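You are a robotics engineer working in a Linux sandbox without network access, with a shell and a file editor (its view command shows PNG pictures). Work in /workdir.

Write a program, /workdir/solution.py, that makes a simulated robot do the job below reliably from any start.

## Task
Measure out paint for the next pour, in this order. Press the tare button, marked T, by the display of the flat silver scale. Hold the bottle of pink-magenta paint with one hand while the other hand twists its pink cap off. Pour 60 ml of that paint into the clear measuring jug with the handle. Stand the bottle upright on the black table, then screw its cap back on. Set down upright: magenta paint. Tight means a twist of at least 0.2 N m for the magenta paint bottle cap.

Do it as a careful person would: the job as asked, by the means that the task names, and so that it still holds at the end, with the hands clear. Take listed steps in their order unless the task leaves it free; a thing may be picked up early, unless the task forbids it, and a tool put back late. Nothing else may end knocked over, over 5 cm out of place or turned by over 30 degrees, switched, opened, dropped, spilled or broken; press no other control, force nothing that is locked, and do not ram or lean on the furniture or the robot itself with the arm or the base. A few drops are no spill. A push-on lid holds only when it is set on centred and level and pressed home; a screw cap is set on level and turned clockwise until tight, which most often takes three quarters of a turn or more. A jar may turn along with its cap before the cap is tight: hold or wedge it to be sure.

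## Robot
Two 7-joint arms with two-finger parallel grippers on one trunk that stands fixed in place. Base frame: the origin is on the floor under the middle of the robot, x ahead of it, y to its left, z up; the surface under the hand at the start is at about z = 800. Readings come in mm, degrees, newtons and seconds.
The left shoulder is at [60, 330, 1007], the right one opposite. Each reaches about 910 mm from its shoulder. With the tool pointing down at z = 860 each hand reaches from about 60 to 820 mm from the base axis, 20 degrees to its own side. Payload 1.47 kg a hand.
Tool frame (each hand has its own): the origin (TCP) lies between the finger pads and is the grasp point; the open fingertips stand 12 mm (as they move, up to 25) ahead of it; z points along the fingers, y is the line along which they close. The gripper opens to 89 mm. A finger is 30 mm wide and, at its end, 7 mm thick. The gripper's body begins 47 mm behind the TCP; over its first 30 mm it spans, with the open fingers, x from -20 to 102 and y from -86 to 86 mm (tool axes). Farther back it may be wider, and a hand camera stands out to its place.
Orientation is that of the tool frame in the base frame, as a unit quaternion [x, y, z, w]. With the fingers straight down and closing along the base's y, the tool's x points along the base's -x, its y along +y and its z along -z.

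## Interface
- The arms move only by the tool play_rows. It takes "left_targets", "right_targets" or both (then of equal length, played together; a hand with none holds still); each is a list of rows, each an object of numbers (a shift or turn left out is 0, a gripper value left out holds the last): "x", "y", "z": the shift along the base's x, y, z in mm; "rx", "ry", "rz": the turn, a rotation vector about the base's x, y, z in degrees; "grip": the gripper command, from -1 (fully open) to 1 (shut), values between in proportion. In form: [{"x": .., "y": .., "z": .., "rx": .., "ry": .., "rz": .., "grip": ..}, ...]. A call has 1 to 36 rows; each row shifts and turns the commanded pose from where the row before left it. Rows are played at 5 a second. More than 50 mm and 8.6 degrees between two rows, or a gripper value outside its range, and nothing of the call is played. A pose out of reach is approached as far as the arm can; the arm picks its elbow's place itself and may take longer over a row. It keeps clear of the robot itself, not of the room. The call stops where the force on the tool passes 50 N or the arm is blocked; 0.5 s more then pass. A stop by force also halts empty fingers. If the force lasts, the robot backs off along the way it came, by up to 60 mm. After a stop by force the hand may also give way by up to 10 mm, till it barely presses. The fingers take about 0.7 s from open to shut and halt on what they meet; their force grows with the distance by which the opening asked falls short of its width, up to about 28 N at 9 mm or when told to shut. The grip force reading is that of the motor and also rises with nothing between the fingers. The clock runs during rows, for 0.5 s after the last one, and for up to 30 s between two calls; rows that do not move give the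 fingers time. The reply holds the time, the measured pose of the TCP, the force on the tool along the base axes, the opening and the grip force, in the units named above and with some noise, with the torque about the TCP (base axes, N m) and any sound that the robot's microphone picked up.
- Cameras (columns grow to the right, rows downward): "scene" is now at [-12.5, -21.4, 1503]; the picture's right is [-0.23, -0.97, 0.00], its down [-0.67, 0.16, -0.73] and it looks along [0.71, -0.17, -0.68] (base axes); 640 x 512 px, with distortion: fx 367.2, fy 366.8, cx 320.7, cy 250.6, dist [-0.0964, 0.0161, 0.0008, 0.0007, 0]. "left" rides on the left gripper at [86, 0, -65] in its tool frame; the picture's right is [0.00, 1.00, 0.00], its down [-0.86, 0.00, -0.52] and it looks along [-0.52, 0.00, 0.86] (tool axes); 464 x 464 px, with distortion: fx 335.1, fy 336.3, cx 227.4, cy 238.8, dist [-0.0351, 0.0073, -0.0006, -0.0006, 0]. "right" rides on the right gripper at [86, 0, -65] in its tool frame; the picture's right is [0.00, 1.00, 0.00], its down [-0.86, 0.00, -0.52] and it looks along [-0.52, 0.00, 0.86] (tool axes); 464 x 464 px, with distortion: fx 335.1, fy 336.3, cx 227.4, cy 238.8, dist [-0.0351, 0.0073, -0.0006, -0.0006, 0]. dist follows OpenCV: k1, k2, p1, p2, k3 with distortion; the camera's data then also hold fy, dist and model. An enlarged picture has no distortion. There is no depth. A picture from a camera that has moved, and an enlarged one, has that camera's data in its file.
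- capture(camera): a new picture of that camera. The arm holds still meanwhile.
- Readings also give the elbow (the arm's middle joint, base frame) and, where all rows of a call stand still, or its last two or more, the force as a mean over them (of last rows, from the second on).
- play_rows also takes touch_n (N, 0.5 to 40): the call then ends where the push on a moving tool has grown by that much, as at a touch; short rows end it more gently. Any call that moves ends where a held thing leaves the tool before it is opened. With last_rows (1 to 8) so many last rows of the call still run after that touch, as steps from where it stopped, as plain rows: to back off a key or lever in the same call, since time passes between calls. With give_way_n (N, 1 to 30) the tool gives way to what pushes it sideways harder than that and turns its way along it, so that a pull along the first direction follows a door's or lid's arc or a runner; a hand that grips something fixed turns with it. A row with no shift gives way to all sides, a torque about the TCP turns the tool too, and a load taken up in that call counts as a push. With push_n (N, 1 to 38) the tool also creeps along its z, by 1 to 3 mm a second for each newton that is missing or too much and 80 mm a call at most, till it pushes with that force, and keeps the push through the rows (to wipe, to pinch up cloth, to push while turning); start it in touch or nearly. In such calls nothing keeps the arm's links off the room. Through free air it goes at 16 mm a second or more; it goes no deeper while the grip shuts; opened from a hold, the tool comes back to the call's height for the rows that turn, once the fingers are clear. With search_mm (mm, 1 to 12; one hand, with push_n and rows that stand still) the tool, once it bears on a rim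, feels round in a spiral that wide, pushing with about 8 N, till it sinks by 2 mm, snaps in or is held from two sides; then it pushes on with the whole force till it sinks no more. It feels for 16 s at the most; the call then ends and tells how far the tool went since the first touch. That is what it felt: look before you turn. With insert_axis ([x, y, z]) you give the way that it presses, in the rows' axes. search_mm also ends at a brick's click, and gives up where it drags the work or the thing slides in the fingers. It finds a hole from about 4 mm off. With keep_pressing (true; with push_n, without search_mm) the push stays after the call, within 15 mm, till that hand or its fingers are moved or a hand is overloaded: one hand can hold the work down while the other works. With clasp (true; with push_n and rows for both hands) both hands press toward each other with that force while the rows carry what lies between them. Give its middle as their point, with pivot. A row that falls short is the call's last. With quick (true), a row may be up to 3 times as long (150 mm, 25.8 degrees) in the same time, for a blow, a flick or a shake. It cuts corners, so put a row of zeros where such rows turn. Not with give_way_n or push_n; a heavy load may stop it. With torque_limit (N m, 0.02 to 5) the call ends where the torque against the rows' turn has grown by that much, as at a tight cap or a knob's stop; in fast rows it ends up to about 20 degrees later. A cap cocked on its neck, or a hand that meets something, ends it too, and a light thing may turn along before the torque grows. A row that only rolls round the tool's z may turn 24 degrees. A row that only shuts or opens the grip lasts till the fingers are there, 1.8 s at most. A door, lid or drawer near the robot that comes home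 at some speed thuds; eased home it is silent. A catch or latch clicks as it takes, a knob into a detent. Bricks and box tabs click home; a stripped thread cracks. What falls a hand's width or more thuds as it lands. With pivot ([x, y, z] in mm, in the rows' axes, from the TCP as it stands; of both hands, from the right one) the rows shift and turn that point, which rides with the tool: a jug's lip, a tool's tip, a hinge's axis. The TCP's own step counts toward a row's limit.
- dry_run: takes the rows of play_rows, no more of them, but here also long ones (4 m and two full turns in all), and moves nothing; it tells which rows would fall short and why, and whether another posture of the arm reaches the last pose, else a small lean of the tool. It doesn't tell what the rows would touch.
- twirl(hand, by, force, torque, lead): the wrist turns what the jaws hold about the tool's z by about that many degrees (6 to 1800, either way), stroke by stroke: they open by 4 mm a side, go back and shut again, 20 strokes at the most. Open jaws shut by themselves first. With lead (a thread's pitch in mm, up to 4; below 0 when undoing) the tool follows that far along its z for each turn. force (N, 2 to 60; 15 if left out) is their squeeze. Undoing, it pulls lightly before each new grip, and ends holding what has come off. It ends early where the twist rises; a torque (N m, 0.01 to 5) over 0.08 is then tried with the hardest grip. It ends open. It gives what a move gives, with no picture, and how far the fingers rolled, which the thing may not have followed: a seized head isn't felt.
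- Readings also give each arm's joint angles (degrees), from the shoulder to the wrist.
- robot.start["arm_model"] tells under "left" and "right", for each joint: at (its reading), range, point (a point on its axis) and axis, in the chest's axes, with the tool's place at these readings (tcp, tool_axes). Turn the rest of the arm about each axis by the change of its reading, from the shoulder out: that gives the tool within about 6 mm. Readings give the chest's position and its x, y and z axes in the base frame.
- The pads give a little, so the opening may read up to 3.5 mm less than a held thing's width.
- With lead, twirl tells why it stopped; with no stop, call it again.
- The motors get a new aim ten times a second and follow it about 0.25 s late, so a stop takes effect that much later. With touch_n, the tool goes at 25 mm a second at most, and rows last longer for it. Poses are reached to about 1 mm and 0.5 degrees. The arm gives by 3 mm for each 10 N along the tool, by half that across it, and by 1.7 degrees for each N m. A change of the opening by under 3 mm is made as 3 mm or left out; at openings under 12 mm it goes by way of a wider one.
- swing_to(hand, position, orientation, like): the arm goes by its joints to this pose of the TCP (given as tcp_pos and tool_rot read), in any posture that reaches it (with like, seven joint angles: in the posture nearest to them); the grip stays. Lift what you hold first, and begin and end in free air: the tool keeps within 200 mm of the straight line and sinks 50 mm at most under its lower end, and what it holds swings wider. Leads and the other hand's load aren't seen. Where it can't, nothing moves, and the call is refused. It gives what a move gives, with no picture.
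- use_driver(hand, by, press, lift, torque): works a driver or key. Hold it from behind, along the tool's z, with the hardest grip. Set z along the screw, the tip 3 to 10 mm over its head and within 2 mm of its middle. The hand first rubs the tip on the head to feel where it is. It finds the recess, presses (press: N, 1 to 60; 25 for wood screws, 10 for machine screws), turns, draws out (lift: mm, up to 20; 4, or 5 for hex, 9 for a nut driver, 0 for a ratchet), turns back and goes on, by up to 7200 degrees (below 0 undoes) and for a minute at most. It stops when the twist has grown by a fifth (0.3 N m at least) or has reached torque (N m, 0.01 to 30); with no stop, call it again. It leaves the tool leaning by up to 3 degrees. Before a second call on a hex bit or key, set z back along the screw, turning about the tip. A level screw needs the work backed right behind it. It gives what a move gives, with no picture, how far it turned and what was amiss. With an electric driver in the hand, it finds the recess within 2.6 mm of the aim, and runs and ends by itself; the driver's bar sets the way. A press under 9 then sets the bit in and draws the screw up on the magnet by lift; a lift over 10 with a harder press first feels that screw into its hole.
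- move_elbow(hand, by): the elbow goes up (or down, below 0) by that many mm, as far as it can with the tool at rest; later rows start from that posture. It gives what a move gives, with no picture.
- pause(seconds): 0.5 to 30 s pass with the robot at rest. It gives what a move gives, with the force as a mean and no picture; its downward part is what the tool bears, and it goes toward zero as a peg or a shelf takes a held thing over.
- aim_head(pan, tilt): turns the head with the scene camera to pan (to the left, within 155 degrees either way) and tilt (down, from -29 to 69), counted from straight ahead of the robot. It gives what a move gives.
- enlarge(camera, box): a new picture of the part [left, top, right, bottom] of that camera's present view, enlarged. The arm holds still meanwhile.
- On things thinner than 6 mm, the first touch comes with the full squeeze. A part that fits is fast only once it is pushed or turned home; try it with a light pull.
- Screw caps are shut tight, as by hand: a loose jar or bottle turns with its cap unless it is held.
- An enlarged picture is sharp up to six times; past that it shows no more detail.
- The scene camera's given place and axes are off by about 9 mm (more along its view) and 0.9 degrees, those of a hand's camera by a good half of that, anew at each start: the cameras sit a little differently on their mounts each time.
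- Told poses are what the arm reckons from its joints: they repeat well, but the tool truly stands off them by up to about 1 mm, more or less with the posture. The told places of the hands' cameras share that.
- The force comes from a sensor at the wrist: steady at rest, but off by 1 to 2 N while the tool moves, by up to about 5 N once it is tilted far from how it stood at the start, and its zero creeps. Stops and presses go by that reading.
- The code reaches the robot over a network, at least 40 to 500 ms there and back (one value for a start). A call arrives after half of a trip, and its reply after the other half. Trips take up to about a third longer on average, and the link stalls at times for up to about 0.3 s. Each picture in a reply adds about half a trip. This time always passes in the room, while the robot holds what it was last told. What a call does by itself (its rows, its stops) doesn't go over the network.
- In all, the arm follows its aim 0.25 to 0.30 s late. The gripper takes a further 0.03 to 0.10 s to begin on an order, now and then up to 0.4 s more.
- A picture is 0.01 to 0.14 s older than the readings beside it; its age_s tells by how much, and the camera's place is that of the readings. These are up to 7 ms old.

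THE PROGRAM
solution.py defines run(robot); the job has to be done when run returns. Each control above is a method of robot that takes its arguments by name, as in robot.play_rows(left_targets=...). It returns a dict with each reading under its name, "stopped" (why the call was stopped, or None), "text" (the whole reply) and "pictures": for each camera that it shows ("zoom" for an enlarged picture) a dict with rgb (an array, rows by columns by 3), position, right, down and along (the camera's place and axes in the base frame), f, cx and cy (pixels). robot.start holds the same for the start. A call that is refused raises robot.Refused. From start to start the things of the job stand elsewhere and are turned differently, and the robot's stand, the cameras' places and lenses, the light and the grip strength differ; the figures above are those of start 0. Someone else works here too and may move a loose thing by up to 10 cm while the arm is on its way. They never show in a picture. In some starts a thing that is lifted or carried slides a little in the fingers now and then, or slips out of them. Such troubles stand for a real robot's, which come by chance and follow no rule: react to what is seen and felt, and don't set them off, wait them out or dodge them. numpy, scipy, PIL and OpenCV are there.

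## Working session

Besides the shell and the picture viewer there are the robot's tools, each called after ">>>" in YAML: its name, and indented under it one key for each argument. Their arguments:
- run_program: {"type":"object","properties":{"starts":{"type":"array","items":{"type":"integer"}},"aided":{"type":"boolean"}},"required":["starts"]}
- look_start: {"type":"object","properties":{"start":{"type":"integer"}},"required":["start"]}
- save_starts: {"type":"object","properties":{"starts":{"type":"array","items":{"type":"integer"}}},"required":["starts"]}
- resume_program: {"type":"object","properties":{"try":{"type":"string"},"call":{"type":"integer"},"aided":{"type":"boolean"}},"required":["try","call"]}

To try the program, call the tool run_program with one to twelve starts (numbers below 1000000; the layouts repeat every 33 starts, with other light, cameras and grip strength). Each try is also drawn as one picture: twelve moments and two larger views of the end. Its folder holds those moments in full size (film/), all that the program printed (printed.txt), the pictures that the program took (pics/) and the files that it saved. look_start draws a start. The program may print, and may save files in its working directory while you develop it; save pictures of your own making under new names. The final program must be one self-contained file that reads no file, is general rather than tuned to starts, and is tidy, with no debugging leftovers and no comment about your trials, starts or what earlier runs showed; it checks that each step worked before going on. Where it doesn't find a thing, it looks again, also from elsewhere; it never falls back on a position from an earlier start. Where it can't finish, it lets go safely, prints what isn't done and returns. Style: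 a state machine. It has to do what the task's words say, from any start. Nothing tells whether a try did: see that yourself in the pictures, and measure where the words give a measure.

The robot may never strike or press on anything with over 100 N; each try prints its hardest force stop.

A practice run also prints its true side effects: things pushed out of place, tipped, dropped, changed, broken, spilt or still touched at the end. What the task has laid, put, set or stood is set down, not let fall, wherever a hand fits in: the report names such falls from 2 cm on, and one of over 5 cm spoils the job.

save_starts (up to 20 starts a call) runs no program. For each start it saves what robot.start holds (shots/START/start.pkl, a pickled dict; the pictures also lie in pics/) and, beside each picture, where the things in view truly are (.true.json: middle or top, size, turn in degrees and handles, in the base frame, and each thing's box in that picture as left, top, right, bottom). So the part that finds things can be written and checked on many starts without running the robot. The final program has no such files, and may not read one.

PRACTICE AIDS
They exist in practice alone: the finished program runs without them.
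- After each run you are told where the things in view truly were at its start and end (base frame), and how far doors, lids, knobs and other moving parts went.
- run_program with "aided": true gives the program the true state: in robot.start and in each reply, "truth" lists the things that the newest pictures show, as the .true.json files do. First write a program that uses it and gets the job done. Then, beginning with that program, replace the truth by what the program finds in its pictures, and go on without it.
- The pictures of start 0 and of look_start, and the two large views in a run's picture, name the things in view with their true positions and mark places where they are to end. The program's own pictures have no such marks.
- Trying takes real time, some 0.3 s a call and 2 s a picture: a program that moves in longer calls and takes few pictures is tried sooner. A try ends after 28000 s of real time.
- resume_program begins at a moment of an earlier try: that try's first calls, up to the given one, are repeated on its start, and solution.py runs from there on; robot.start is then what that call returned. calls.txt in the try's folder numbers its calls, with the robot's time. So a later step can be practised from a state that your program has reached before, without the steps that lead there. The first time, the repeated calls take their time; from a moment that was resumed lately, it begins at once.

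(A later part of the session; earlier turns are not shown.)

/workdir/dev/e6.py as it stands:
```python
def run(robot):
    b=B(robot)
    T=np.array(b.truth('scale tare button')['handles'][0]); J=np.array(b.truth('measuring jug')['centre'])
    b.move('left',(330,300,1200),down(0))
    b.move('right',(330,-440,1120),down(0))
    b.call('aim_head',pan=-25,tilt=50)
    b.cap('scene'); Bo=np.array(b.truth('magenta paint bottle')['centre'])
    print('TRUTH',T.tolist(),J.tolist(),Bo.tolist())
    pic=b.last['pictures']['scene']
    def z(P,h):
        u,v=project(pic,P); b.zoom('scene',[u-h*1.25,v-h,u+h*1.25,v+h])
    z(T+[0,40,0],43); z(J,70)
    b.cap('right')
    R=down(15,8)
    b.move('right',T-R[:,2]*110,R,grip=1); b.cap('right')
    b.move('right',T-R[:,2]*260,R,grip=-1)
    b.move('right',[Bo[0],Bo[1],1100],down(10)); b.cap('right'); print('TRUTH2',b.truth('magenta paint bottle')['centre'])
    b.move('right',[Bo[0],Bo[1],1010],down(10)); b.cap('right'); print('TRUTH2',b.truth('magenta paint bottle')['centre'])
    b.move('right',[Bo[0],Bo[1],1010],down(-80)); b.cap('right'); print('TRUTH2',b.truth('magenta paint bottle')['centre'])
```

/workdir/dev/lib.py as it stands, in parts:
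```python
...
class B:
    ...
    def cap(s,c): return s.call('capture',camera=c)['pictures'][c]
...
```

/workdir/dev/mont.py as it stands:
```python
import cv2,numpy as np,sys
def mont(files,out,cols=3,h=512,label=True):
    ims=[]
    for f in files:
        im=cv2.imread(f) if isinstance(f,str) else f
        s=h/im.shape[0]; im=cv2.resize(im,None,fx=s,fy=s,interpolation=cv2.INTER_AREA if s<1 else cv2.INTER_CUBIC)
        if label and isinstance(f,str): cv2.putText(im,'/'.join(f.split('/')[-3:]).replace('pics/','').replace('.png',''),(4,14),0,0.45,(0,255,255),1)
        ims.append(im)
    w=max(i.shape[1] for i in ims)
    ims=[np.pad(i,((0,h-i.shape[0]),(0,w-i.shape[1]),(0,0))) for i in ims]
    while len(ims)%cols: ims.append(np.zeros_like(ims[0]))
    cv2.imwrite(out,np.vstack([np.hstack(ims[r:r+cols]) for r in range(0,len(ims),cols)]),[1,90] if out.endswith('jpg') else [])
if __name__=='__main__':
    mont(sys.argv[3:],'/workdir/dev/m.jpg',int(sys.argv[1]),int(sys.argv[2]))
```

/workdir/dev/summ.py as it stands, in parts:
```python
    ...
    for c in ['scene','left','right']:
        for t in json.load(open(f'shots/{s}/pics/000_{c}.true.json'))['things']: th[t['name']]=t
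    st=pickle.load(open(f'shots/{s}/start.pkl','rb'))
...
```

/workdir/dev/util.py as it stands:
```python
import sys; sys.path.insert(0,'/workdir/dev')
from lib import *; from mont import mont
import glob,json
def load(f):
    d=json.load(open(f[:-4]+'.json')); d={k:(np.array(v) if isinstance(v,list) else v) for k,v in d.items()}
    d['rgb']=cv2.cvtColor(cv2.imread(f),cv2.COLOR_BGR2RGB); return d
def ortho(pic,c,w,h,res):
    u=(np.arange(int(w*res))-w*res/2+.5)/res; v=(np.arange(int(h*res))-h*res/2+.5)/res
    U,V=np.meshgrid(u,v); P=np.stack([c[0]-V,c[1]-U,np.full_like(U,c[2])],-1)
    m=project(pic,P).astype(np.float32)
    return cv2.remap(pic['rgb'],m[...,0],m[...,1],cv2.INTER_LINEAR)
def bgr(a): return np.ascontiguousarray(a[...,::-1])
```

View /workdir/dev/m.jpg

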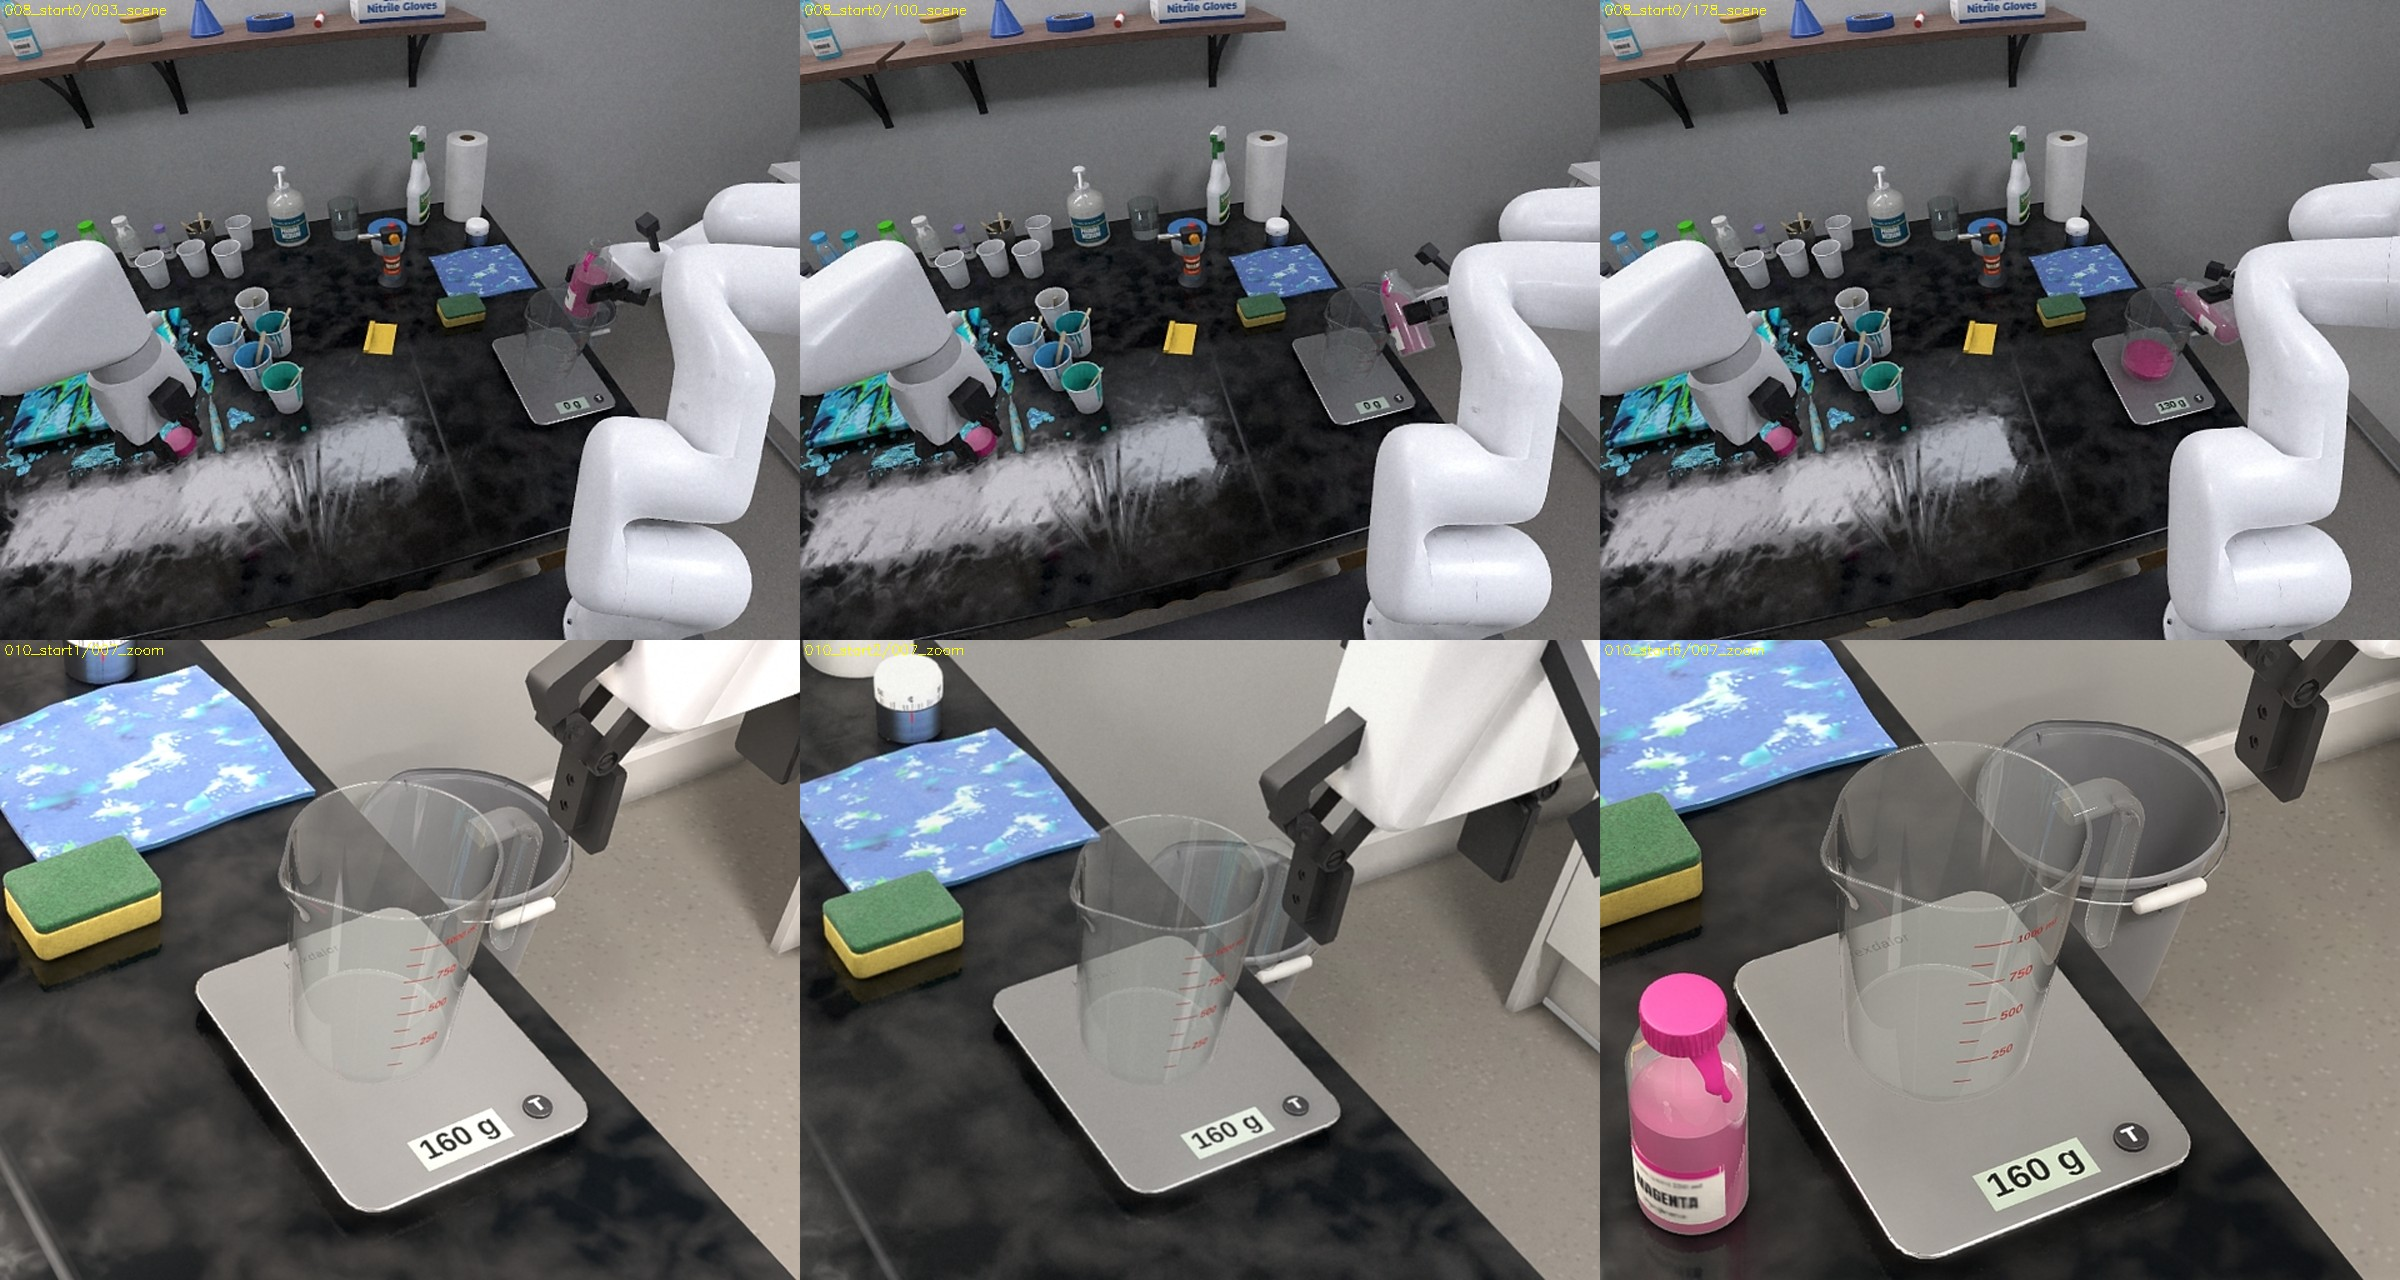

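```bash
mkdir -p /workdir/src; cd /workdir; cat > src/a_head.py <<'E'
"""Tare the scale, uncap the magenta paint, pour 60 ml into the jug, stand the bottle and recap it.

The right hand presses the button, holds the bottle and pours; the left hand works the cap.
The amount is read off the scale's display. Lengths are in mm and angles in degrees.
"""
import cv2
import numpy as np
from scipy.optimize import least_squares
from scipy.spatial.transform import Rotation

# The job. A millilitre of the paint weighs a gram.
TARGET_G = 60
TIGHT_NM = 0.4

# Sizes of the things; heights count from the floor.
TABLE_Z = 800.0
PLATE_Z = TABLE_Z + 18
BUTTON_Z = PLATE_Z + 3
BUTTON_R = 9.0
DISPLAY_FROM_BUTTON = 55.0
JUG_FOOT_R, JUG_RIM_R, JUG_RIM_Z = 47.0, 60.0, PLATE_Z + 145
BOTTLE_D, BOTTLE_H = 52.0, 135.0
NECK_D = 30.0
CAP_R, CAP_H = 19.0, 15.0
CAP_TOP_Z = TABLE_Z + 138

# The characters of the display, side by side.
GLYPH_NAMES = "0123456789g"
GLYPH_ART = """
..+###+.. ..+###... ..+####.. ..+####.. ....+##+. .#######. ..+###+.. ######### ..#####.. ..+###+.. ..###+.##
.#######. .+####... .#######. .#######. ....###+. .#######. .+######. ######### .#######. .#######. .########
.##+.+##. ######... +##+.+##+ +##+.+##+ ...+###+. +##...... .###.+##+ ......### +##...##+ +##+.+##. +##...###
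+##...##+ #+.###... ###...### +#+...##+ ...####+. +##...... +##...... ......##. ###...##+ ###...##+ ###...+##
###...### ...###... ......### ......##+ ..+#+##+. +##...... ###...... .....##+. +##...##+ ##+...### ##+...+##
##+...+## ...###... .....+##+ .....+##. ..##.##+. +######+. ##++###.. ....+##.. .##++###. ###...### ##+...+##
##+...+## ...###... .....###. ...####.. .+#..##+. +#######. ########. ....##+.. ..#####.. ###...### ###...+##
##+...+## ...###... ...+###.. ...####+. .##..##+. +#+...### ###+..### ...+##... .###+###. .######## ###...###
##+...+## ...###... ..+###... ......##+ ##...##+. ......### ###...+## ...###... ###...### ..###++## .########
###...### ...###... ..###.... ......+## ######### ......+## ###...+## ...##+... ##+...### ......### .+###++##
+##...##+ ...###... .###..... ##+...+## ######### ##+...### +##...+## ..+##.... ##+...### .++...##+ ......+##
.##+.+##. ...###... ###+..... ###+.+### .....##+. ###..+##+ .##+.+##+ ..###.... ###...### +##+.###. +##...###
.######+. ######### ######### .#######. .....##+. .#######. .+######. ..###.... .#######. .######+. .#######.
..+###+.. ######### ######### ..#####.. .....##+. ..####+.. ..+###+.. ..##+.... ..####+.. ..####+.. ..#####..
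"""
GLYPHS = np.array([[[".+#".index(c) / 2 for c in cell] for cell in line.split()]
                   for line in GLYPH_ART.split("\n") if line]).transpose(1, 0, 2)


# ---------------------------------------------------------------- geometry

def heading(yaw):
    """The level unit vector that points yaw degrees to the left of straight ahead."""
    return np.array([np.cos(np.radians(yaw)), np.sin(np.radians(yaw)), 0.0])


def turn(axis, degrees):
    return Rotation.from_euler(axis, degrees, degrees=True).as_matrix()


def from_above(yaw=0.0, lean=0.0):
    """Tool axes with the fingers down; at yaw 0 the hand's camera is on the robot's side."""
    return turn("z", yaw) @ turn("y", -lean) @ np.diag([-1.0, 1.0, -1.0])


def from_side(yaw, tilt=0.0):
    """Tool axes with the fingers level and the camera on top, rolled by tilt to pour."""
    up, along = np.array([0.0, 0.0, 1.0]), heading(yaw)
    return np.column_stack([up, np.cross(along, up), along]) @ turn("z", tilt)


def at_height(point, z):
    return np.array([point[0], point[1], z], float)


def level_distance(a, b):
    return float(np.hypot(a[0] - b[0], a[1] - b[1]))

E
cat > src/b_vision.py <<'E'

# ---------------------------------------------------------------- vision

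class View:
    """A picture together with the camera that took it."""

    def __init__(self, picture):
        self.rgb = np.asarray(picture["rgb"])[..., :3].astype(np.float32)
        self.origin = np.array(picture["position"], float)
        self.axes = np.array([picture["right"], picture["down"], picture["along"]], float)
        self.focal = np.array([picture["f"], picture.get("fy", picture["f"])], float)
        self.middle = np.array([picture["cx"], picture["cy"]], float)
        self.dist = picture.get("dist")
        self.size = np.array(self.rgb.shape[1::-1], float)

    def pixel(self, points):
        local = (np.asarray(points, float) - self.origin) @ self.axes.T
        depth = np.maximum(local[..., 2], 1e-3)
        x, y = np.clip(local[..., 0] / depth, -2, 2), np.clip(local[..., 1] / depth, -2, 2)
        if self.dist is not None:
            k1, k2, p1, p2, k3 = self.dist
            r2 = x * x + y * y
            gain = 1 + r2 * (k1 + r2 * (k2 + r2 * k3))
            x, y = (x * gain + 2 * p1 * x * y + p2 * (r2 + 2 * x * x),
                    y * gain + p1 * (r2 + 2 * y * y) + 2 * p2 * x * y)
        return np.stack([x, y], -1) * self.focal + self.middle

    def sample(self, image, points):
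        """The values of a picture-sized image at a two-way grid of points in the room."""
        uv = self.pixel(points).astype(np.float32)
        return cv2.remap(image, uv[..., 0], uv[..., 1], cv2.INTER_LINEAR)

    def box_round(self, point, reach):
        """The box to enlarge so that it shows reach mm to every side of the point."""
        depth = (np.asarray(point) - self.origin) @ self.axes[2]
        half = np.minimum(reach * self.focal[0] / depth * self.size / self.size[1], self.size / 2)
        centre = np.clip(self.pixel(point), half, self.size - half)
        return [float(v) for v in np.r_[centre - half, centre + half]]


class Plan:
    """A picture redrawn as seen from straight above a level plane; up in it is along yaw."""

    def __init__(self, view, centre, width, depth, scale, yaw=0.0):
        self.centre, self.scale = np.array(centre, float), scale
        self.steps = -np.array([heading(yaw + 90), heading(yaw)]) / scale
        columns, rows = int(width * scale), int(depth * scale)
        self.middle = np.array([columns - 1, rows - 1]) / 2
        grid = np.stack(np.meshgrid(np.arange(columns), np.arange(rows)), -1)
        self.rgb = view.sample(view.rgb, self.point(grid))
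        self.grey = self.rgb.mean(2)

    def point(self, pixel):
        return self.centre + (np.asarray(pixel, float) - self.middle) @ self.steps


def peaks(score, count, apart):
    """The highest places of a score image as (score, column, row), best first."""
    score, found = score.astype(np.float32), []
    for _ in range(count):
        _, best, _, place = cv2.minMaxLoc(score)
        found.append((best, *place))
        cv2.circle(score, place, int(apart), -1e9, -1)
    return found


def scale_candidates(view):
    """Places (button, yaw) that look like the front of the scale on the dark table, best first."""
    px = 0.5
    pattern = np.full((130, 200), 0.1, np.float32)
    pattern[:90, 20:180] = 0.6
    pattern[54:78, 70:130] = 0.8
    pattern[59:73, 82:118] = 0.5
    cv2.circle(pattern, (155, 66), int(BUTTON_R), 0.15, -1)
    pattern = cv2.GaussianBlur(cv2.resize(pattern, None, fx=px, fy=px, interpolation=cv2.INTER_AREA), (0, 0), 1)
    found = []
    for yaw in range(-30, 31, 6):
        plan = Plan(view, (480, -200, PLATE_Z), 1300, 800, px, yaw)
        score = cv2.matchTemplate(plan.grey, pattern, cv2.TM_CCOEFF_NORMED)
        found += [(s, plan.point((u + 155 * px, v + 66 * px)), yaw) for s, u, v in peaks(score, 3, 40)]
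    distinct = []
    for s, button, yaw in sorted(found, key=lambda item: -item[0]):
        if s > 0.45 and all(level_distance(button, other) > 40 for other, _ in distinct):
            distinct.append((button, yaw))
    return distinct[:4]


def find_button(view, guess, reach):
    """The middle of the dark round button on the bright plate, or None."""
    px = 3
    side = 2 * (reach + 2 * BUTTON_R)
    plan = Plan(view, at_height(guess, BUTTON_Z - 0.5), side, side, px)
    radius = np.hypot(*(np.mgrid[-13 * px:13 * px + 1, -13 * px:13 * px + 1] / px))
    pattern = (radius > BUTTON_R + 0.5).astype(np.float32)
    mask = ((radius > 6) & (radius < 13)).astype(np.float32)
    score = cv2.matchTemplate(plan.grey, pattern, cv2.TM_CCOEFF_NORMED, mask=mask)
    best, u, v = peaks(np.nan_to_num(score, nan=0, posinf=0, neginf=0), 1, 1)[0]
    return at_height(plan.point((u + 13 * px, v + 13 * px)), BUTTON_Z) if best > 0.65 else None


def read_display(view, button, yaw):
    """The grams on the display to the left of the button, or None unless all of it is legible."""
    px = 5
    centre = at_height(button, PLATE_Z) + DISPLAY_FROM_BUTTON * heading(yaw + 90)
    plan = Plan(view, centre, 72, 34, px, yaw)
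    grey = cv2.GaussianBlur(plan.grey, (0, 0), 1)
    dark, light = np.percentile(grey[8 * px:26 * px, 12 * px:60 * px], [3, 80])
    if light - dark < 25:
        return None
    ink = (grey < dark + 0.42 * (light - dark)).astype(np.uint8)
    _, labels, stats, _ = cv2.connectedComponentsWithStats(ink, connectivity=4)
    text, edges = "", []
    for label in 1 + np.argsort(stats[1:, 0]):
        left, top, width, height, area = stats[label]
        inside = left > 0 and top > 0 and left + width < ink.shape[1] and top + height < ink.shape[0]
        if not inside or area < 6 * px * px:
            continue
        edges += [left, left + width]
        if height < 5 * px and not text:
            text = "-"
            continue
        if not 11 * px < height < 20 * px:
            return None
        shape = (labels[top:top + height, left:left + width] == label).astype(np.float32)
        for part in np.array_split(shape, max(1, round(width / height / 0.74)), axis=1):
            cell = cv2.resize(part, (9, 14), interpolation=cv2.INTER_AREA)
            likeness = [np.corrcoef(cell.ravel(), glyph.ravel())[0, 1] for glyph in GLYPHS]
            if not max(likeness) > 0.7:
                return None
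            text += GLYPH_NAMES[int(np.argmax(likeness))]
    if not (text.endswith("g") and text[:-1].lstrip("-").isdigit()):
        return None
    centred = abs((min(edges) + max(edges)) / 2 - plan.middle[0]) < 3.5 * px
    return int(text[:-1]) if centred else None


def find_jug(view, guess, reach):
    """The middle of the clear jug's rim, from the outline of its rim, foot and sides, or None."""
    grey = cv2.GaussianBlur(view.rgb.mean(2), (0, 0), 1.0)
    slopes = [cv2.Sobel(grey, cv2.CV_32F, *order) / 8 for order in ((1, 0), (0, 1))]
    guess = at_height(guess, 0)
    towards = np.degrees(np.arctan2(*(view.origin - guess)[1::-1]))
    outline = [[JUG_RIM_R * heading(a) + (0, 0, JUG_RIM_Z) for a in np.linspace(0, 360, 91)],
               [JUG_FOOT_R * heading(towards + a) + (0, 0, PLATE_Z + 1) for a in np.linspace(-80, 80, 31)]]
    for a in (-85, 85):
        outline.append(np.linspace(JUG_FOOT_R * heading(towards + a) + (0, 0, PLATE_Z),
                                   JUG_RIM_R * heading(towards + a) + (0, 0, JUG_RIM_Z), 31))
    points = np.vstack([np.array(line)[:-1] for line in outline])
    along = np.vstack([np.diff(view.pixel(guess + line), axis=0) for line in outline])
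    along /= np.linalg.norm(along, axis=1, keepdims=True)
    steps = np.arange(-reach, reach + 1, 1.5)
    shifts = np.stack(np.meshgrid(steps, steps, [0.0]), -1).reshape(-1, 1, 3)
    du, dv = (view.sample(slope, guess + shifts + points) for slope in slopes)
    across, lengthwise = abs(du * along[:, 1] - dv * along[:, 0]), abs(du * along[:, 0] + dv * along[:, 1])
    score = np.clip(across - lengthwise, 0, 3).mean(1).reshape(len(steps), -1)
    score = cv2.GaussianBlur(score, (0, 0), 1)
    best = int(np.argmax(score))
    if score.flat[best] < np.median(score) + 4 * score.std():
        return None
    return at_height(guess + shifts[best, 0], JUG_RIM_Z)


def pinkness(rgb):
    """About 0.6 on the cap, 0.3 on the paint and 0 on all that is not magenta."""
    red, green, blue = rgb[..., 0], rgb[..., 1], rgb[..., 2]
    return np.clip(np.minimum(red - green, 2.5 * (blue - green)) / np.maximum(red, 110), 0, 1)


def find_caps(view, centre, reach):
    """The middles of pink discs of the cap's size at the height of centre, best first.

    The bottle shows on the camera's side of its cap, so only the far rim is fitted.
    """
    plan = Plan(view, centre, 2 * reach + 60, 2 * reach + 60, 1)
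    pink = pinkness(view.rgb)
    covered = cv2.blur((pinkness(plan.rgb) > 0.15).astype(np.float32), (25, 25))
    count, labels = cv2.connectedComponents((covered > 0.8).astype(np.uint8))
    radii = np.arange(10, 28, 0.2)
    found = []
    for label in range(1, count):
        inner = plan.point(np.argwhere(labels == label)[:, ::-1])
        away = np.degrees(np.arctan2(*(inner.mean(0) - view.origin)[1::-1]))
        depth = inner @ heading(away)
        middle = inner[depth > depth.max() - 8].mean(0) - 3 * heading(away)
        spokes = np.array([heading(away + a) for a in np.linspace(-85, 85, 35)])
        for _ in range(3):
            profile = view.sample(pink, middle + spokes[:, None] * radii[:, None])
            fall = -np.gradient(cv2.GaussianBlur(profile, (15, 1), 3), axis=1)
            rim = middle + spokes * radii[fall.argmax(1), None]

            def off_rim(xy, rim=rim):
                return np.linalg.norm(rim[:, :2] - xy, axis=1) - CAP_R

            middle = at_height(least_squares(off_rim, middle[:2], loss="cauchy", f_scale=0.5).x, centre[2])
        grain = np.linalg.norm(middle - view.origin) / view.focal[0]
        fit = np.mean(abs(off_rim(middle[:2])) < 0.7 + 0.6 * grain)
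        if fit > 0.7:
            found.append((fit, middle))
    return [middle for _, middle in sorted(found, key=lambda item: -item[0])]

E
cat > dev/tv.py <<'E'
import sys; sys.path.insert(0,'/workdir/dev')
from util import load,glob,json,bgr
import time
exec(open('/workdir/src/a_head.py').read()+open('/workdir/src/b_vision.py').read())
np.set_printoptions(precision=1,suppress=True,linewidth=200)
def V(f): return View(load(f))
E
cat > dev/t3.py <<'E'
from tv import *
for d in sorted(glob.glob('/workdir/runs/010_*')):
    L=[l for l in open(d+'/printed.txt') if l.startswith('TRUTH')]
    T,J,Bo=[np.array(v) for v in json.loads('['+L[0][6:].replace('] [','],[')+']')]
    B2=[np.array(json.loads(l[7:])) for l in L[1:]]
    fs=sorted(glob.glob(d+'/pics/*.png'))[3:]
    t=time.time()
    c=scale_candidates(V(fs[0])); t1=time.time()
    z=V(fs[1]); b=find_button(z,c[0][0],20); g=read_display(z,b,c[0][1]); t2=time.time()
    j=find_jug(V(fs[2]),b+(86,55,0),70); t3=time.time()
    bh=find_button(V(fs[4]),b,35)
    cs=find_caps(V(fs[0]),(450,-100,CAP_TOP_Z),400); t4=time.time()
    ch=[find_caps(V(f),at_height(cs[0],CAP_TOP_Z),120) for f in fs[5:]]
    print(d[-7:],len(c),c[0][1],'btn',(b-T)[:2],g,'jug',None if j is None else (j-J)[:2],'hand',None if bh is None else (bh-T)[:2],'cap',[(x-Bo)[:2] for x in cs],[[(x-Bo)[:2] for x in c] for c in ch],[np.abs(b-Bo).max() for b in B2],np.diff([t,t1,t2,t3,t4]))
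E
python3 dev/t3.py | sed 's/array//g'
```

```text
_start1 4 0 btn [ 17.2 -21.8] 160 jug [22.2 -3.3] hand [-3.3 -0.7] cap [([ 2.6, -7.8])] [[([-1.6,  1.3])], [([0.2, 0.5])], [([ 0.7, -0.5])]] [np.float64(0.0), np.float64(0.0), np.float64(0.0)] [0.5 0.1 0.6 0.2]Traceback (most recent call last):
  File "/workdir/dev/t3.py", line 9, in <module>
    z=V(fs[1]); b=find_button(z,c[0][0],20); g=read_display(z,b,c[0][1]); t2=time.time()
                                               ~~~~~~~~~~~~^^^^^^^^^^^^^
  File "<string>", line 181, in read_display
  File "<string>", line 72, in at_height
TypeError: 'NoneType' object is not subscriptable
```

```bash
cd /workdir; sed -i 's/z=V(fs\[1\]); b=find_button(z,c\[0\]\[0\],20); g=/print([((x-T)[:2],y) for x,y in c]); z=V(fs[1]); b=find_button(z,c[0][0],20)\n    if b is None: continue\n    g=/' dev/t3.py; python3 dev/t3.py | sed 's/array//g; s/np.float64//g'; python3 dev/mont.py 3 512 runs/010_start{1,10}/pics/00[5-7]*.png
```

```text
[(([ 13., -13.]), 0), (([389.9, -33. ]), 6), (([-23.9, 363.9]), 6), (([-43.7, 564.6]), 18)]
_start1 4 0 btn [ 17.2 -21.8] 160 jug [22.2 -3.3] hand [-3.3 -0.7] cap [([ 2.6, -7.8])] [[([-1.6,  1.3])], [([0.2, 0.5])], [([ 0.7, -0.5])]] [(0.0), (0.0), (0.0)] [0.4 0.1 0.4 0.1]
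[(([-61., 415.]), 0), (([369., -17.]), 0), (([-93., 623.]), 0), (([-58.8, 601.3]), 30)]
[(([-17.,  27.]), 0), (([-71., 359.]), 0), (([323.,  23.]), 0), (([-105.4,  576.1]), 6)]
start11 4 0 btn [-16.5  28.8] 160 jug [-52.  -26.2] hand [-9.7 -1.3] cap [([-15.5,   8.5])] [[([-6.2, -0.4])], [([-9.6, -0.4])], [([0.2, 8.5])]] [(0.0), (0.0), (0.0)] [0.3 0.  0.2 0.1]
[(([-39., 371.]), 0), (([-11., -13.]), 0), (([353., -33.]), 0), (([-52.9, 568.3]), 12)]
[(([11.,  7.]), 0), (([385.4, -14.4]), 6), (([-97., 621.]), 0), (([-52.1, 387.7]), 24)]
_start2 4 0 btn [13.5 -1.5] 160 jug [20.  15.5] hand [-0.3  1. ] cap [([15. , 13.5])] [[([1. , 1.5])], [([1.2, 1.6])], [([ 1.8, -1.2])]] [(0.0), (0.0), (0.0)] [0.3 0.  0.4 0.1]
[(([-7., 11.]), 0), (([-63., 335.]), 0), (([349.,  -9.]), 0), (([-85.3, 576.2]), 6)]
start22 4 0 btn [-7.5 11.2] 160 jug [-7.  22.2] hand [2.3 0. ] cap [([7.8, 5.4])] [[([3.8, 1.4])], [([3.1, 0.2])], [([ 0.2, -3. ])]] [(0.0), (0.0), (0.0)] [0.3 0.  0.2 0.1]
[(([-7., -1.]), 0), (([-59.7, 364.8]), 12), (([345., -13.]), 0), (([-126.1,  857.1]), -18)]
start26 4 0 btn [-4.8 -3.2] 160 jug [-8.8 13.8] hand [ 2.  -1.3] cap [([-10.4,  -4. ])] [[([ 2.5, -1.4])], [([2.7, 0.5])], [([ 0.8, -2.1])]] [(0.0), (0.0), (0.0)] [0.4 0.  0.3 0.1]
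[(([-1., -5.]), 0), (([349., -17.]), 0), (([-54. , 594.4]), 18), (([-86.1, 849.8]), -6)]
start29 4 0 btn [ -0.5 -10.5] 160 jug [-1.5  8. ] hand [ 3.7 -3. ] cap [([-4.9, -8.7])] [[([ 3.2, -2.6])], [([ 5.1, -2.7])], [([-3.4, -5. ])]] [(0.0), (0.0), (0.0)] [0.3 0.  0.5 0.3]
[(([-39., 381.]), 0), (([-1., -5.]), 0), (([359.,  -9.]), 0), (([-49.4, 575.4]), 18)]
[(([-15.,   9.]), 0), (([-39., 413.]), 0), (([-48.2, 608.9]), 18), (([339.,  -5.]), 0)]
start32 4 0 btn [-14.5   7.8] 160 jug [-17.   23.3] hand [ 6.  -2.3] cap [([-12.8,   2.3])] [[([ 8.4, -2. ])], [([10.1, -2.1])], [([  0.6, -11.8])]] [(0.0), (0.0), (0.0)] [0.6 0.1 0.5 0.3]
[(([-20. , 364.8]), -6), (([19.,  7.]), 0), (([399., -21.]), 0), (([ 11.3, 330.4]), 30)]
[(([-13.,   3.]), 0), (([-41. , 374.2]), 6), (([329.,  -3.]), 0), (([-83.7, 853.3]), -18)]
_start8 4 0 btn [-12.5   4.2] 160 jug [-13.5  15.2] hand [ 6.3 -5. ] cap [([-5.8, -7.7])] [[([ 6.9, -5.3])], [([ 6.7, -4.7])], [([-5.5, -7.5])]] [(0.0), (0.0), (0.0)] [0.6 0.1 0.5 0.2]
```

View /workdir/dev/m.jpg

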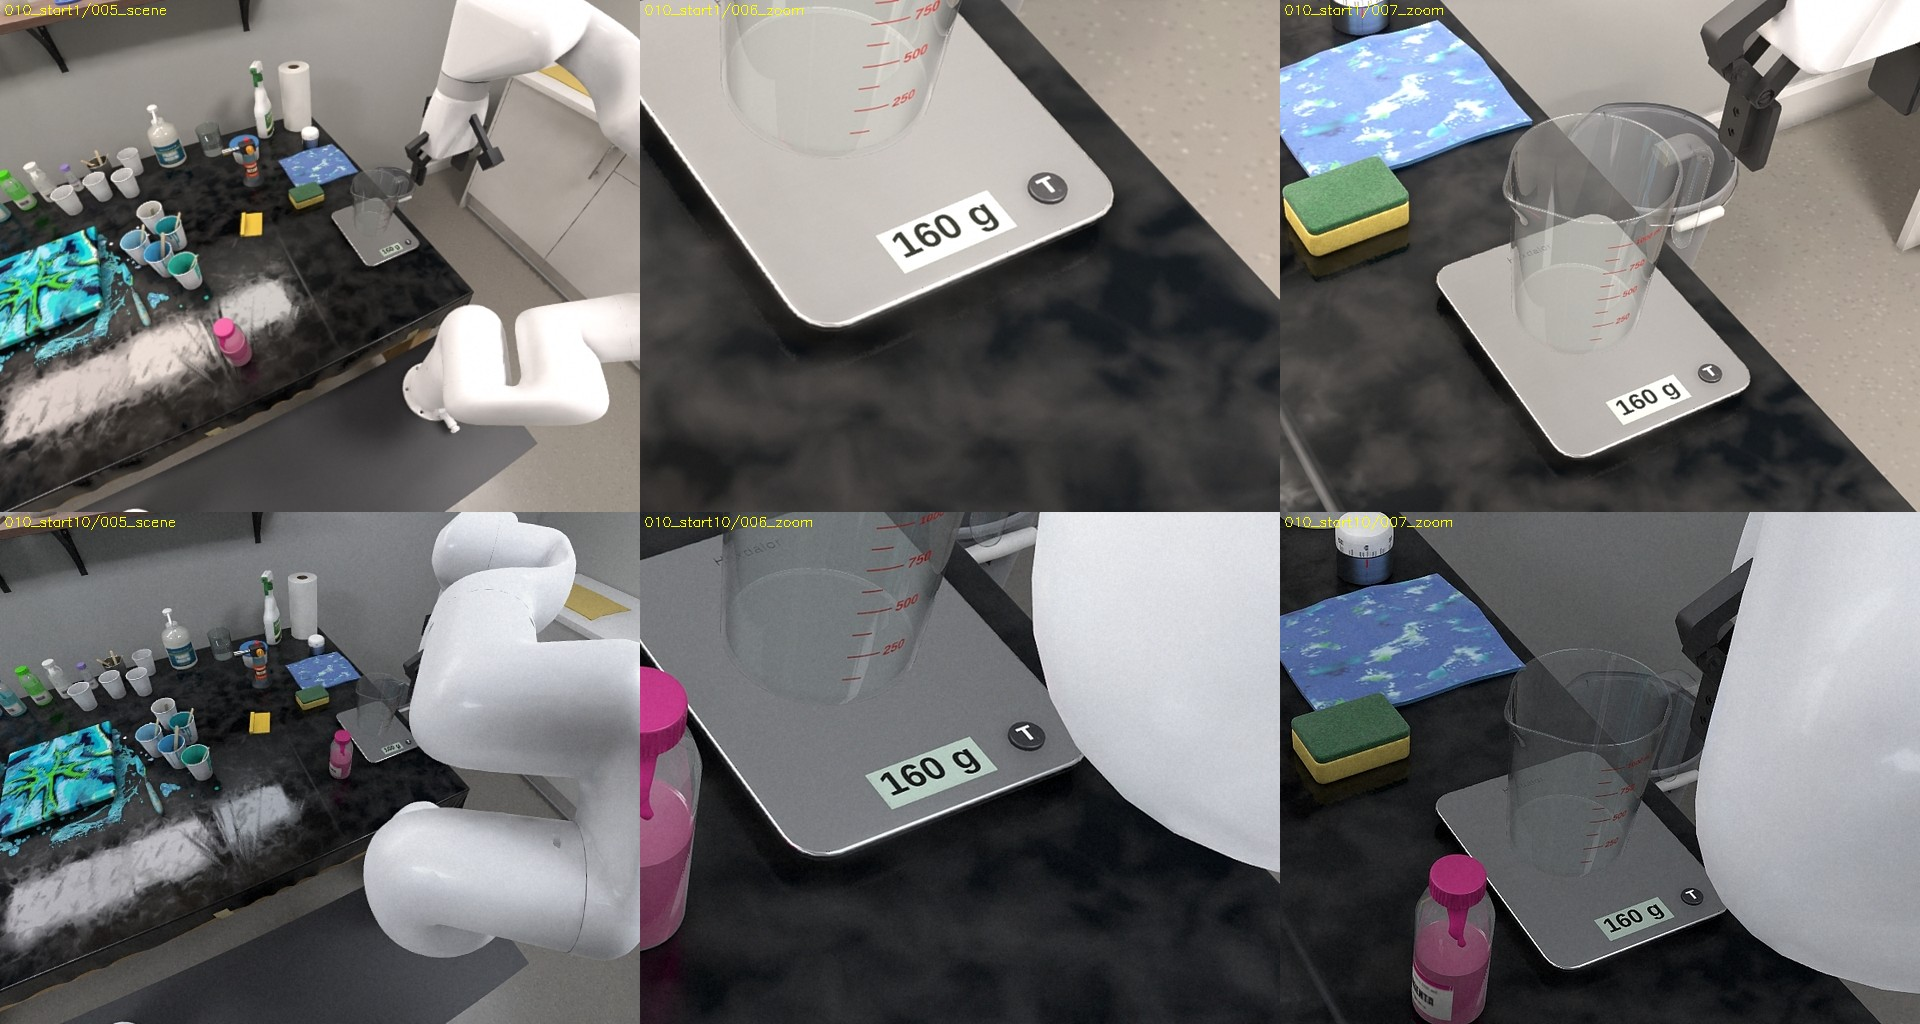

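```bash
cd /workdir; python3 - <<'E'
import re
s=open('src/b_vision.py').read()
a=s.index('def scale_candidates'); b=s.index('def read_display')
s=s[:a]+'''def button_likeness(plan):
    """For each pixel of the plan, how much it looks like the middle of a dark disc on a bright plate."""
    half = int(15 * plan.scale)
    radius = np.hypot(*np.mgrid[-half:half + 1, -half:half + 1]) / plan.scale
    pattern = np.clip((radius - BUTTON_R) * plan.scale / 3 + 0.5, 0, 1).astype(np.float32)
    without_letter = ((radius > 5) & (radius < 15)).astype(np.float32)
    score = cv2.matchTemplate(plan.grey, pattern, cv2.TM_CCOEFF_NORMED, mask=without_letter)
    return np.pad(np.where(abs(score) <= 1, score, 0), half)


def scale_candidates(view):
    """Places that look like a button on an even, bright plate, best first."""
    plan = Plan(view, (480, -200, BUTTON_Z), 1300, 800, 0.7)
    even = cv2.erode(cv2.blur(plan.grey, (3, 3)), np.ones((35, 35), np.uint8))
    plate = cv2.dilate(even, np.ones((90, 90), np.uint8)) > 0.6 * cv2.blur(plan.grey, (21, 21))
    score = button_likeness(plan) * plate
    return [plan.point((u, v)) for likeness, u, v in peaks(score, 6, 25) if likeness > 0.5]


def find_button(view, guess, reach):
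    """The middle of the dark round button on the bright plate, or None."""
    plan = Plan(view, at_height(guess, BUTTON_Z - 0.5), 2 * reach + 30, 2 * reach + 30, 3)
    likeness, u, v = peaks(button_likeness(plan), 1, 1)[0]
    return at_height(plan.point((u, v)), BUTTON_Z) if likeness > 0.7 else None


'''+s[b:]
open('src/b_vision.py','w').write(s)
E
cat > dev/t4.py <<'E'
from tv import *
import itertools
def ev(f,T):
    v=V(f); plan=Plan(v,(480,-200,BUTTON_Z),1300,800,0.7); sc=button_likeness(plan)
    pk=peaks(sc,8,25); r=[i for i,(s,u,w) in enumerate(pk) if level_distance(plan.point((u,w)),T)<45]
    c=scale_candidates(v); r2=[i for i,x in enumerate(c) if level_distance(x,T)<45]
    print(f[9:30],r[:1],r2[:1],np.round([p[0] for p in pk[:5]],2).tolist(),len(c))
for d in sorted(glob.glob('/workdir/runs/010_*')):
    L=[l for l in open(d+'/printed.txt') if l.startswith('TRUTH')]
    T,J,Bo=[np.array(v) for v in json.loads('['+L[0][6:].replace('] [','],[')+']')]
    ev(sorted(glob.glob(d+'/pics/*.png'))[3],T)
for s in range(33):
    f=f'/workdir/shots/{s}/pics/000_scene.png'; d=json.load(open(f[:-4]+'.true.json')); d=d if isinstance(d,list) else d['things']
    t=[x for x in d if x['name']=='scale tare button']
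    if t: ev(f,t[0]['centre'])
E
python3 dev/t4.py
```

```text
runs/010_start1/pics/ [] [] [0.88, 0.84, 0.82, 0.78, 0.78] 6
runs/010_start10/pics [] [] [0.78, 0.78, 0.76, 0.75, 0.73] 6
runs/010_start11/pics [] [] [0.84, 0.81, 0.76, 0.76, 0.73] 6
runs/010_start14/pics [] [] [0.82, 0.79, 0.76, 0.75, 0.73] 6
runs/010_start2/pics/ [] [] [0.83, 0.8, 0.79, 0.78, 0.76] 6
runs/010_start22/pics [] [] [0.84, 0.8, 0.77, 0.77, 0.75] 6
runs/010_start26/pics [] [] [0.84, 0.8, 0.8, 0.79, 0.78] 6
runs/010_start29/pics [] [] [0.83, 0.82, 0.75, 0.75, 0.75] 6
runs/010_start3/pics/ [] [] [0.88, 0.84, 0.8, 0.78, 0.77] 6
runs/010_start32/pics [] [] [0.78, 0.78, 0.77, 0.76, 0.76] 6
runs/010_start6/pics/ [] [] [0.82, 0.81, 0.79, 0.78, 0.76] 6
runs/010_start8/pics/ [] [] [0.8, 0.8, 0.8, 0.78, 0.76] 6
shots/0/pics/000_scen [7] [] [0.8, 0.77, 0.77, 0.76, 0.76] 6
shots/1/pics/000_scen [] [] [0.81, 0.8, 0.78, 0.78, 0.77] 6
shots/2/pics/000_scen [] [] [0.82, 0.79, 0.79, 0.77, 0.77] 6
shots/3/pics/000_scen [] [] [0.79, 0.77, 0.76, 0.76, 0.74] 6
shots/4/pics/000_scen [5] [5] [0.83, 0.74, 0.74, 0.74, 0.74] 6
shots/5/pics/000_scen [] [] [0.83, 0.78, 0.78, 0.76, 0.76] 6
shots/6/pics/000_scen [] [] [0.8, 0.8, 0.79, 0.77, 0.77] 6
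shots/7/pics/000_scen [3] [3] [0.81, 0.77, 0.76, 0.75, 0.75] 6
shots/8/pics/000_scen [] [] [0.85, 0.76, 0.76, 0.76, 0.75] 6
shots/9/pics/000_scen [] [] [0.8, 0.79, 0.77, 0.76, 0.76] 6
shots/10/pics/000_sce [] [] [0.83, 0.79, 0.77, 0.76, 0.75] 6
shots/11/pics/000_sce [3] [3] [0.84, 0.83, 0.8, 0.77, 0.77] 6
shots/12/pics/000_sce [] [] [0.84, 0.77, 0.76, 0.75, 0.73] 6
shots/13/pics/000_sce [] [] [0.77, 0.77, 0.76, 0.76, 0.76] 6
shots/14/pics/000_sce [] [] [0.82, 0.76, 0.75, 0.75, 0.75] 6
shots/15/pics/000_sce [] [] [0.84, 0.78, 0.77, 0.76, 0.75] 6
shots/16/pics/000_sce [5] [5] [0.8, 0.77, 0.77, 0.76, 0.76] 6
shots/17/pics/000_sce [1] [1] [0.87, 0.83, 0.81, 0.79, 0.75] 6
shots/18/pics/000_sce [4] [4] [0.83, 0.82, 0.81, 0.76, 0.75] 6
shots/19/pics/000_sce [7] [] [0.83, 0.77, 0.76, 0.76, 0.75] 6
shots/20/pics/000_sce [] [] [0.84, 0.81, 0.79, 0.78, 0.76] 6
shots/21/pics/000_sce [7] [] [0.8, 0.78, 0.77, 0.77, 0.76] 6
shots/22/pics/000_sce [] [] [0.82, 0.78, 0.77, 0.76, 0.76] 6
shots/23/pics/000_sce [] [] [0.86, 0.84, 0.83, 0.78, 0.78] 6
shots/24/pics/000_sce [1] [1] [0.81, 0.76, 0.76, 0.75, 0.75] 6
shots/25/pics/000_sce [] [] [0.79, 0.77, 0.76, 0.72, 0.71] 6
shots/26/pics/000_sce [] [] [0.84, 0.81, 0.8, 0.79, 0.78] 6
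shots/27/pics/000_sce [7] [] [0.79, 0.77, 0.77, 0.76, 0.76] 6
shots/28/pics/000_sce [] [] [0.87, 0.85, 0.76, 0.76, 0.75] 6
shots/29/pics/000_sce [] [] [0.83, 0.81, 0.81, 0.74, 0.74] 6
shots/30/pics/000_sce [3] [3] [0.86, 0.82, 0.8, 0.77, 0.76] 6
shots/31/pics/000_sce [] [] [0.82, 0.78, 0.76, 0.74, 0.73] 6
shots/32/pics/000_sce [] [] [0.81, 0.79, 0.78, 0.77, 0.76] 6
```

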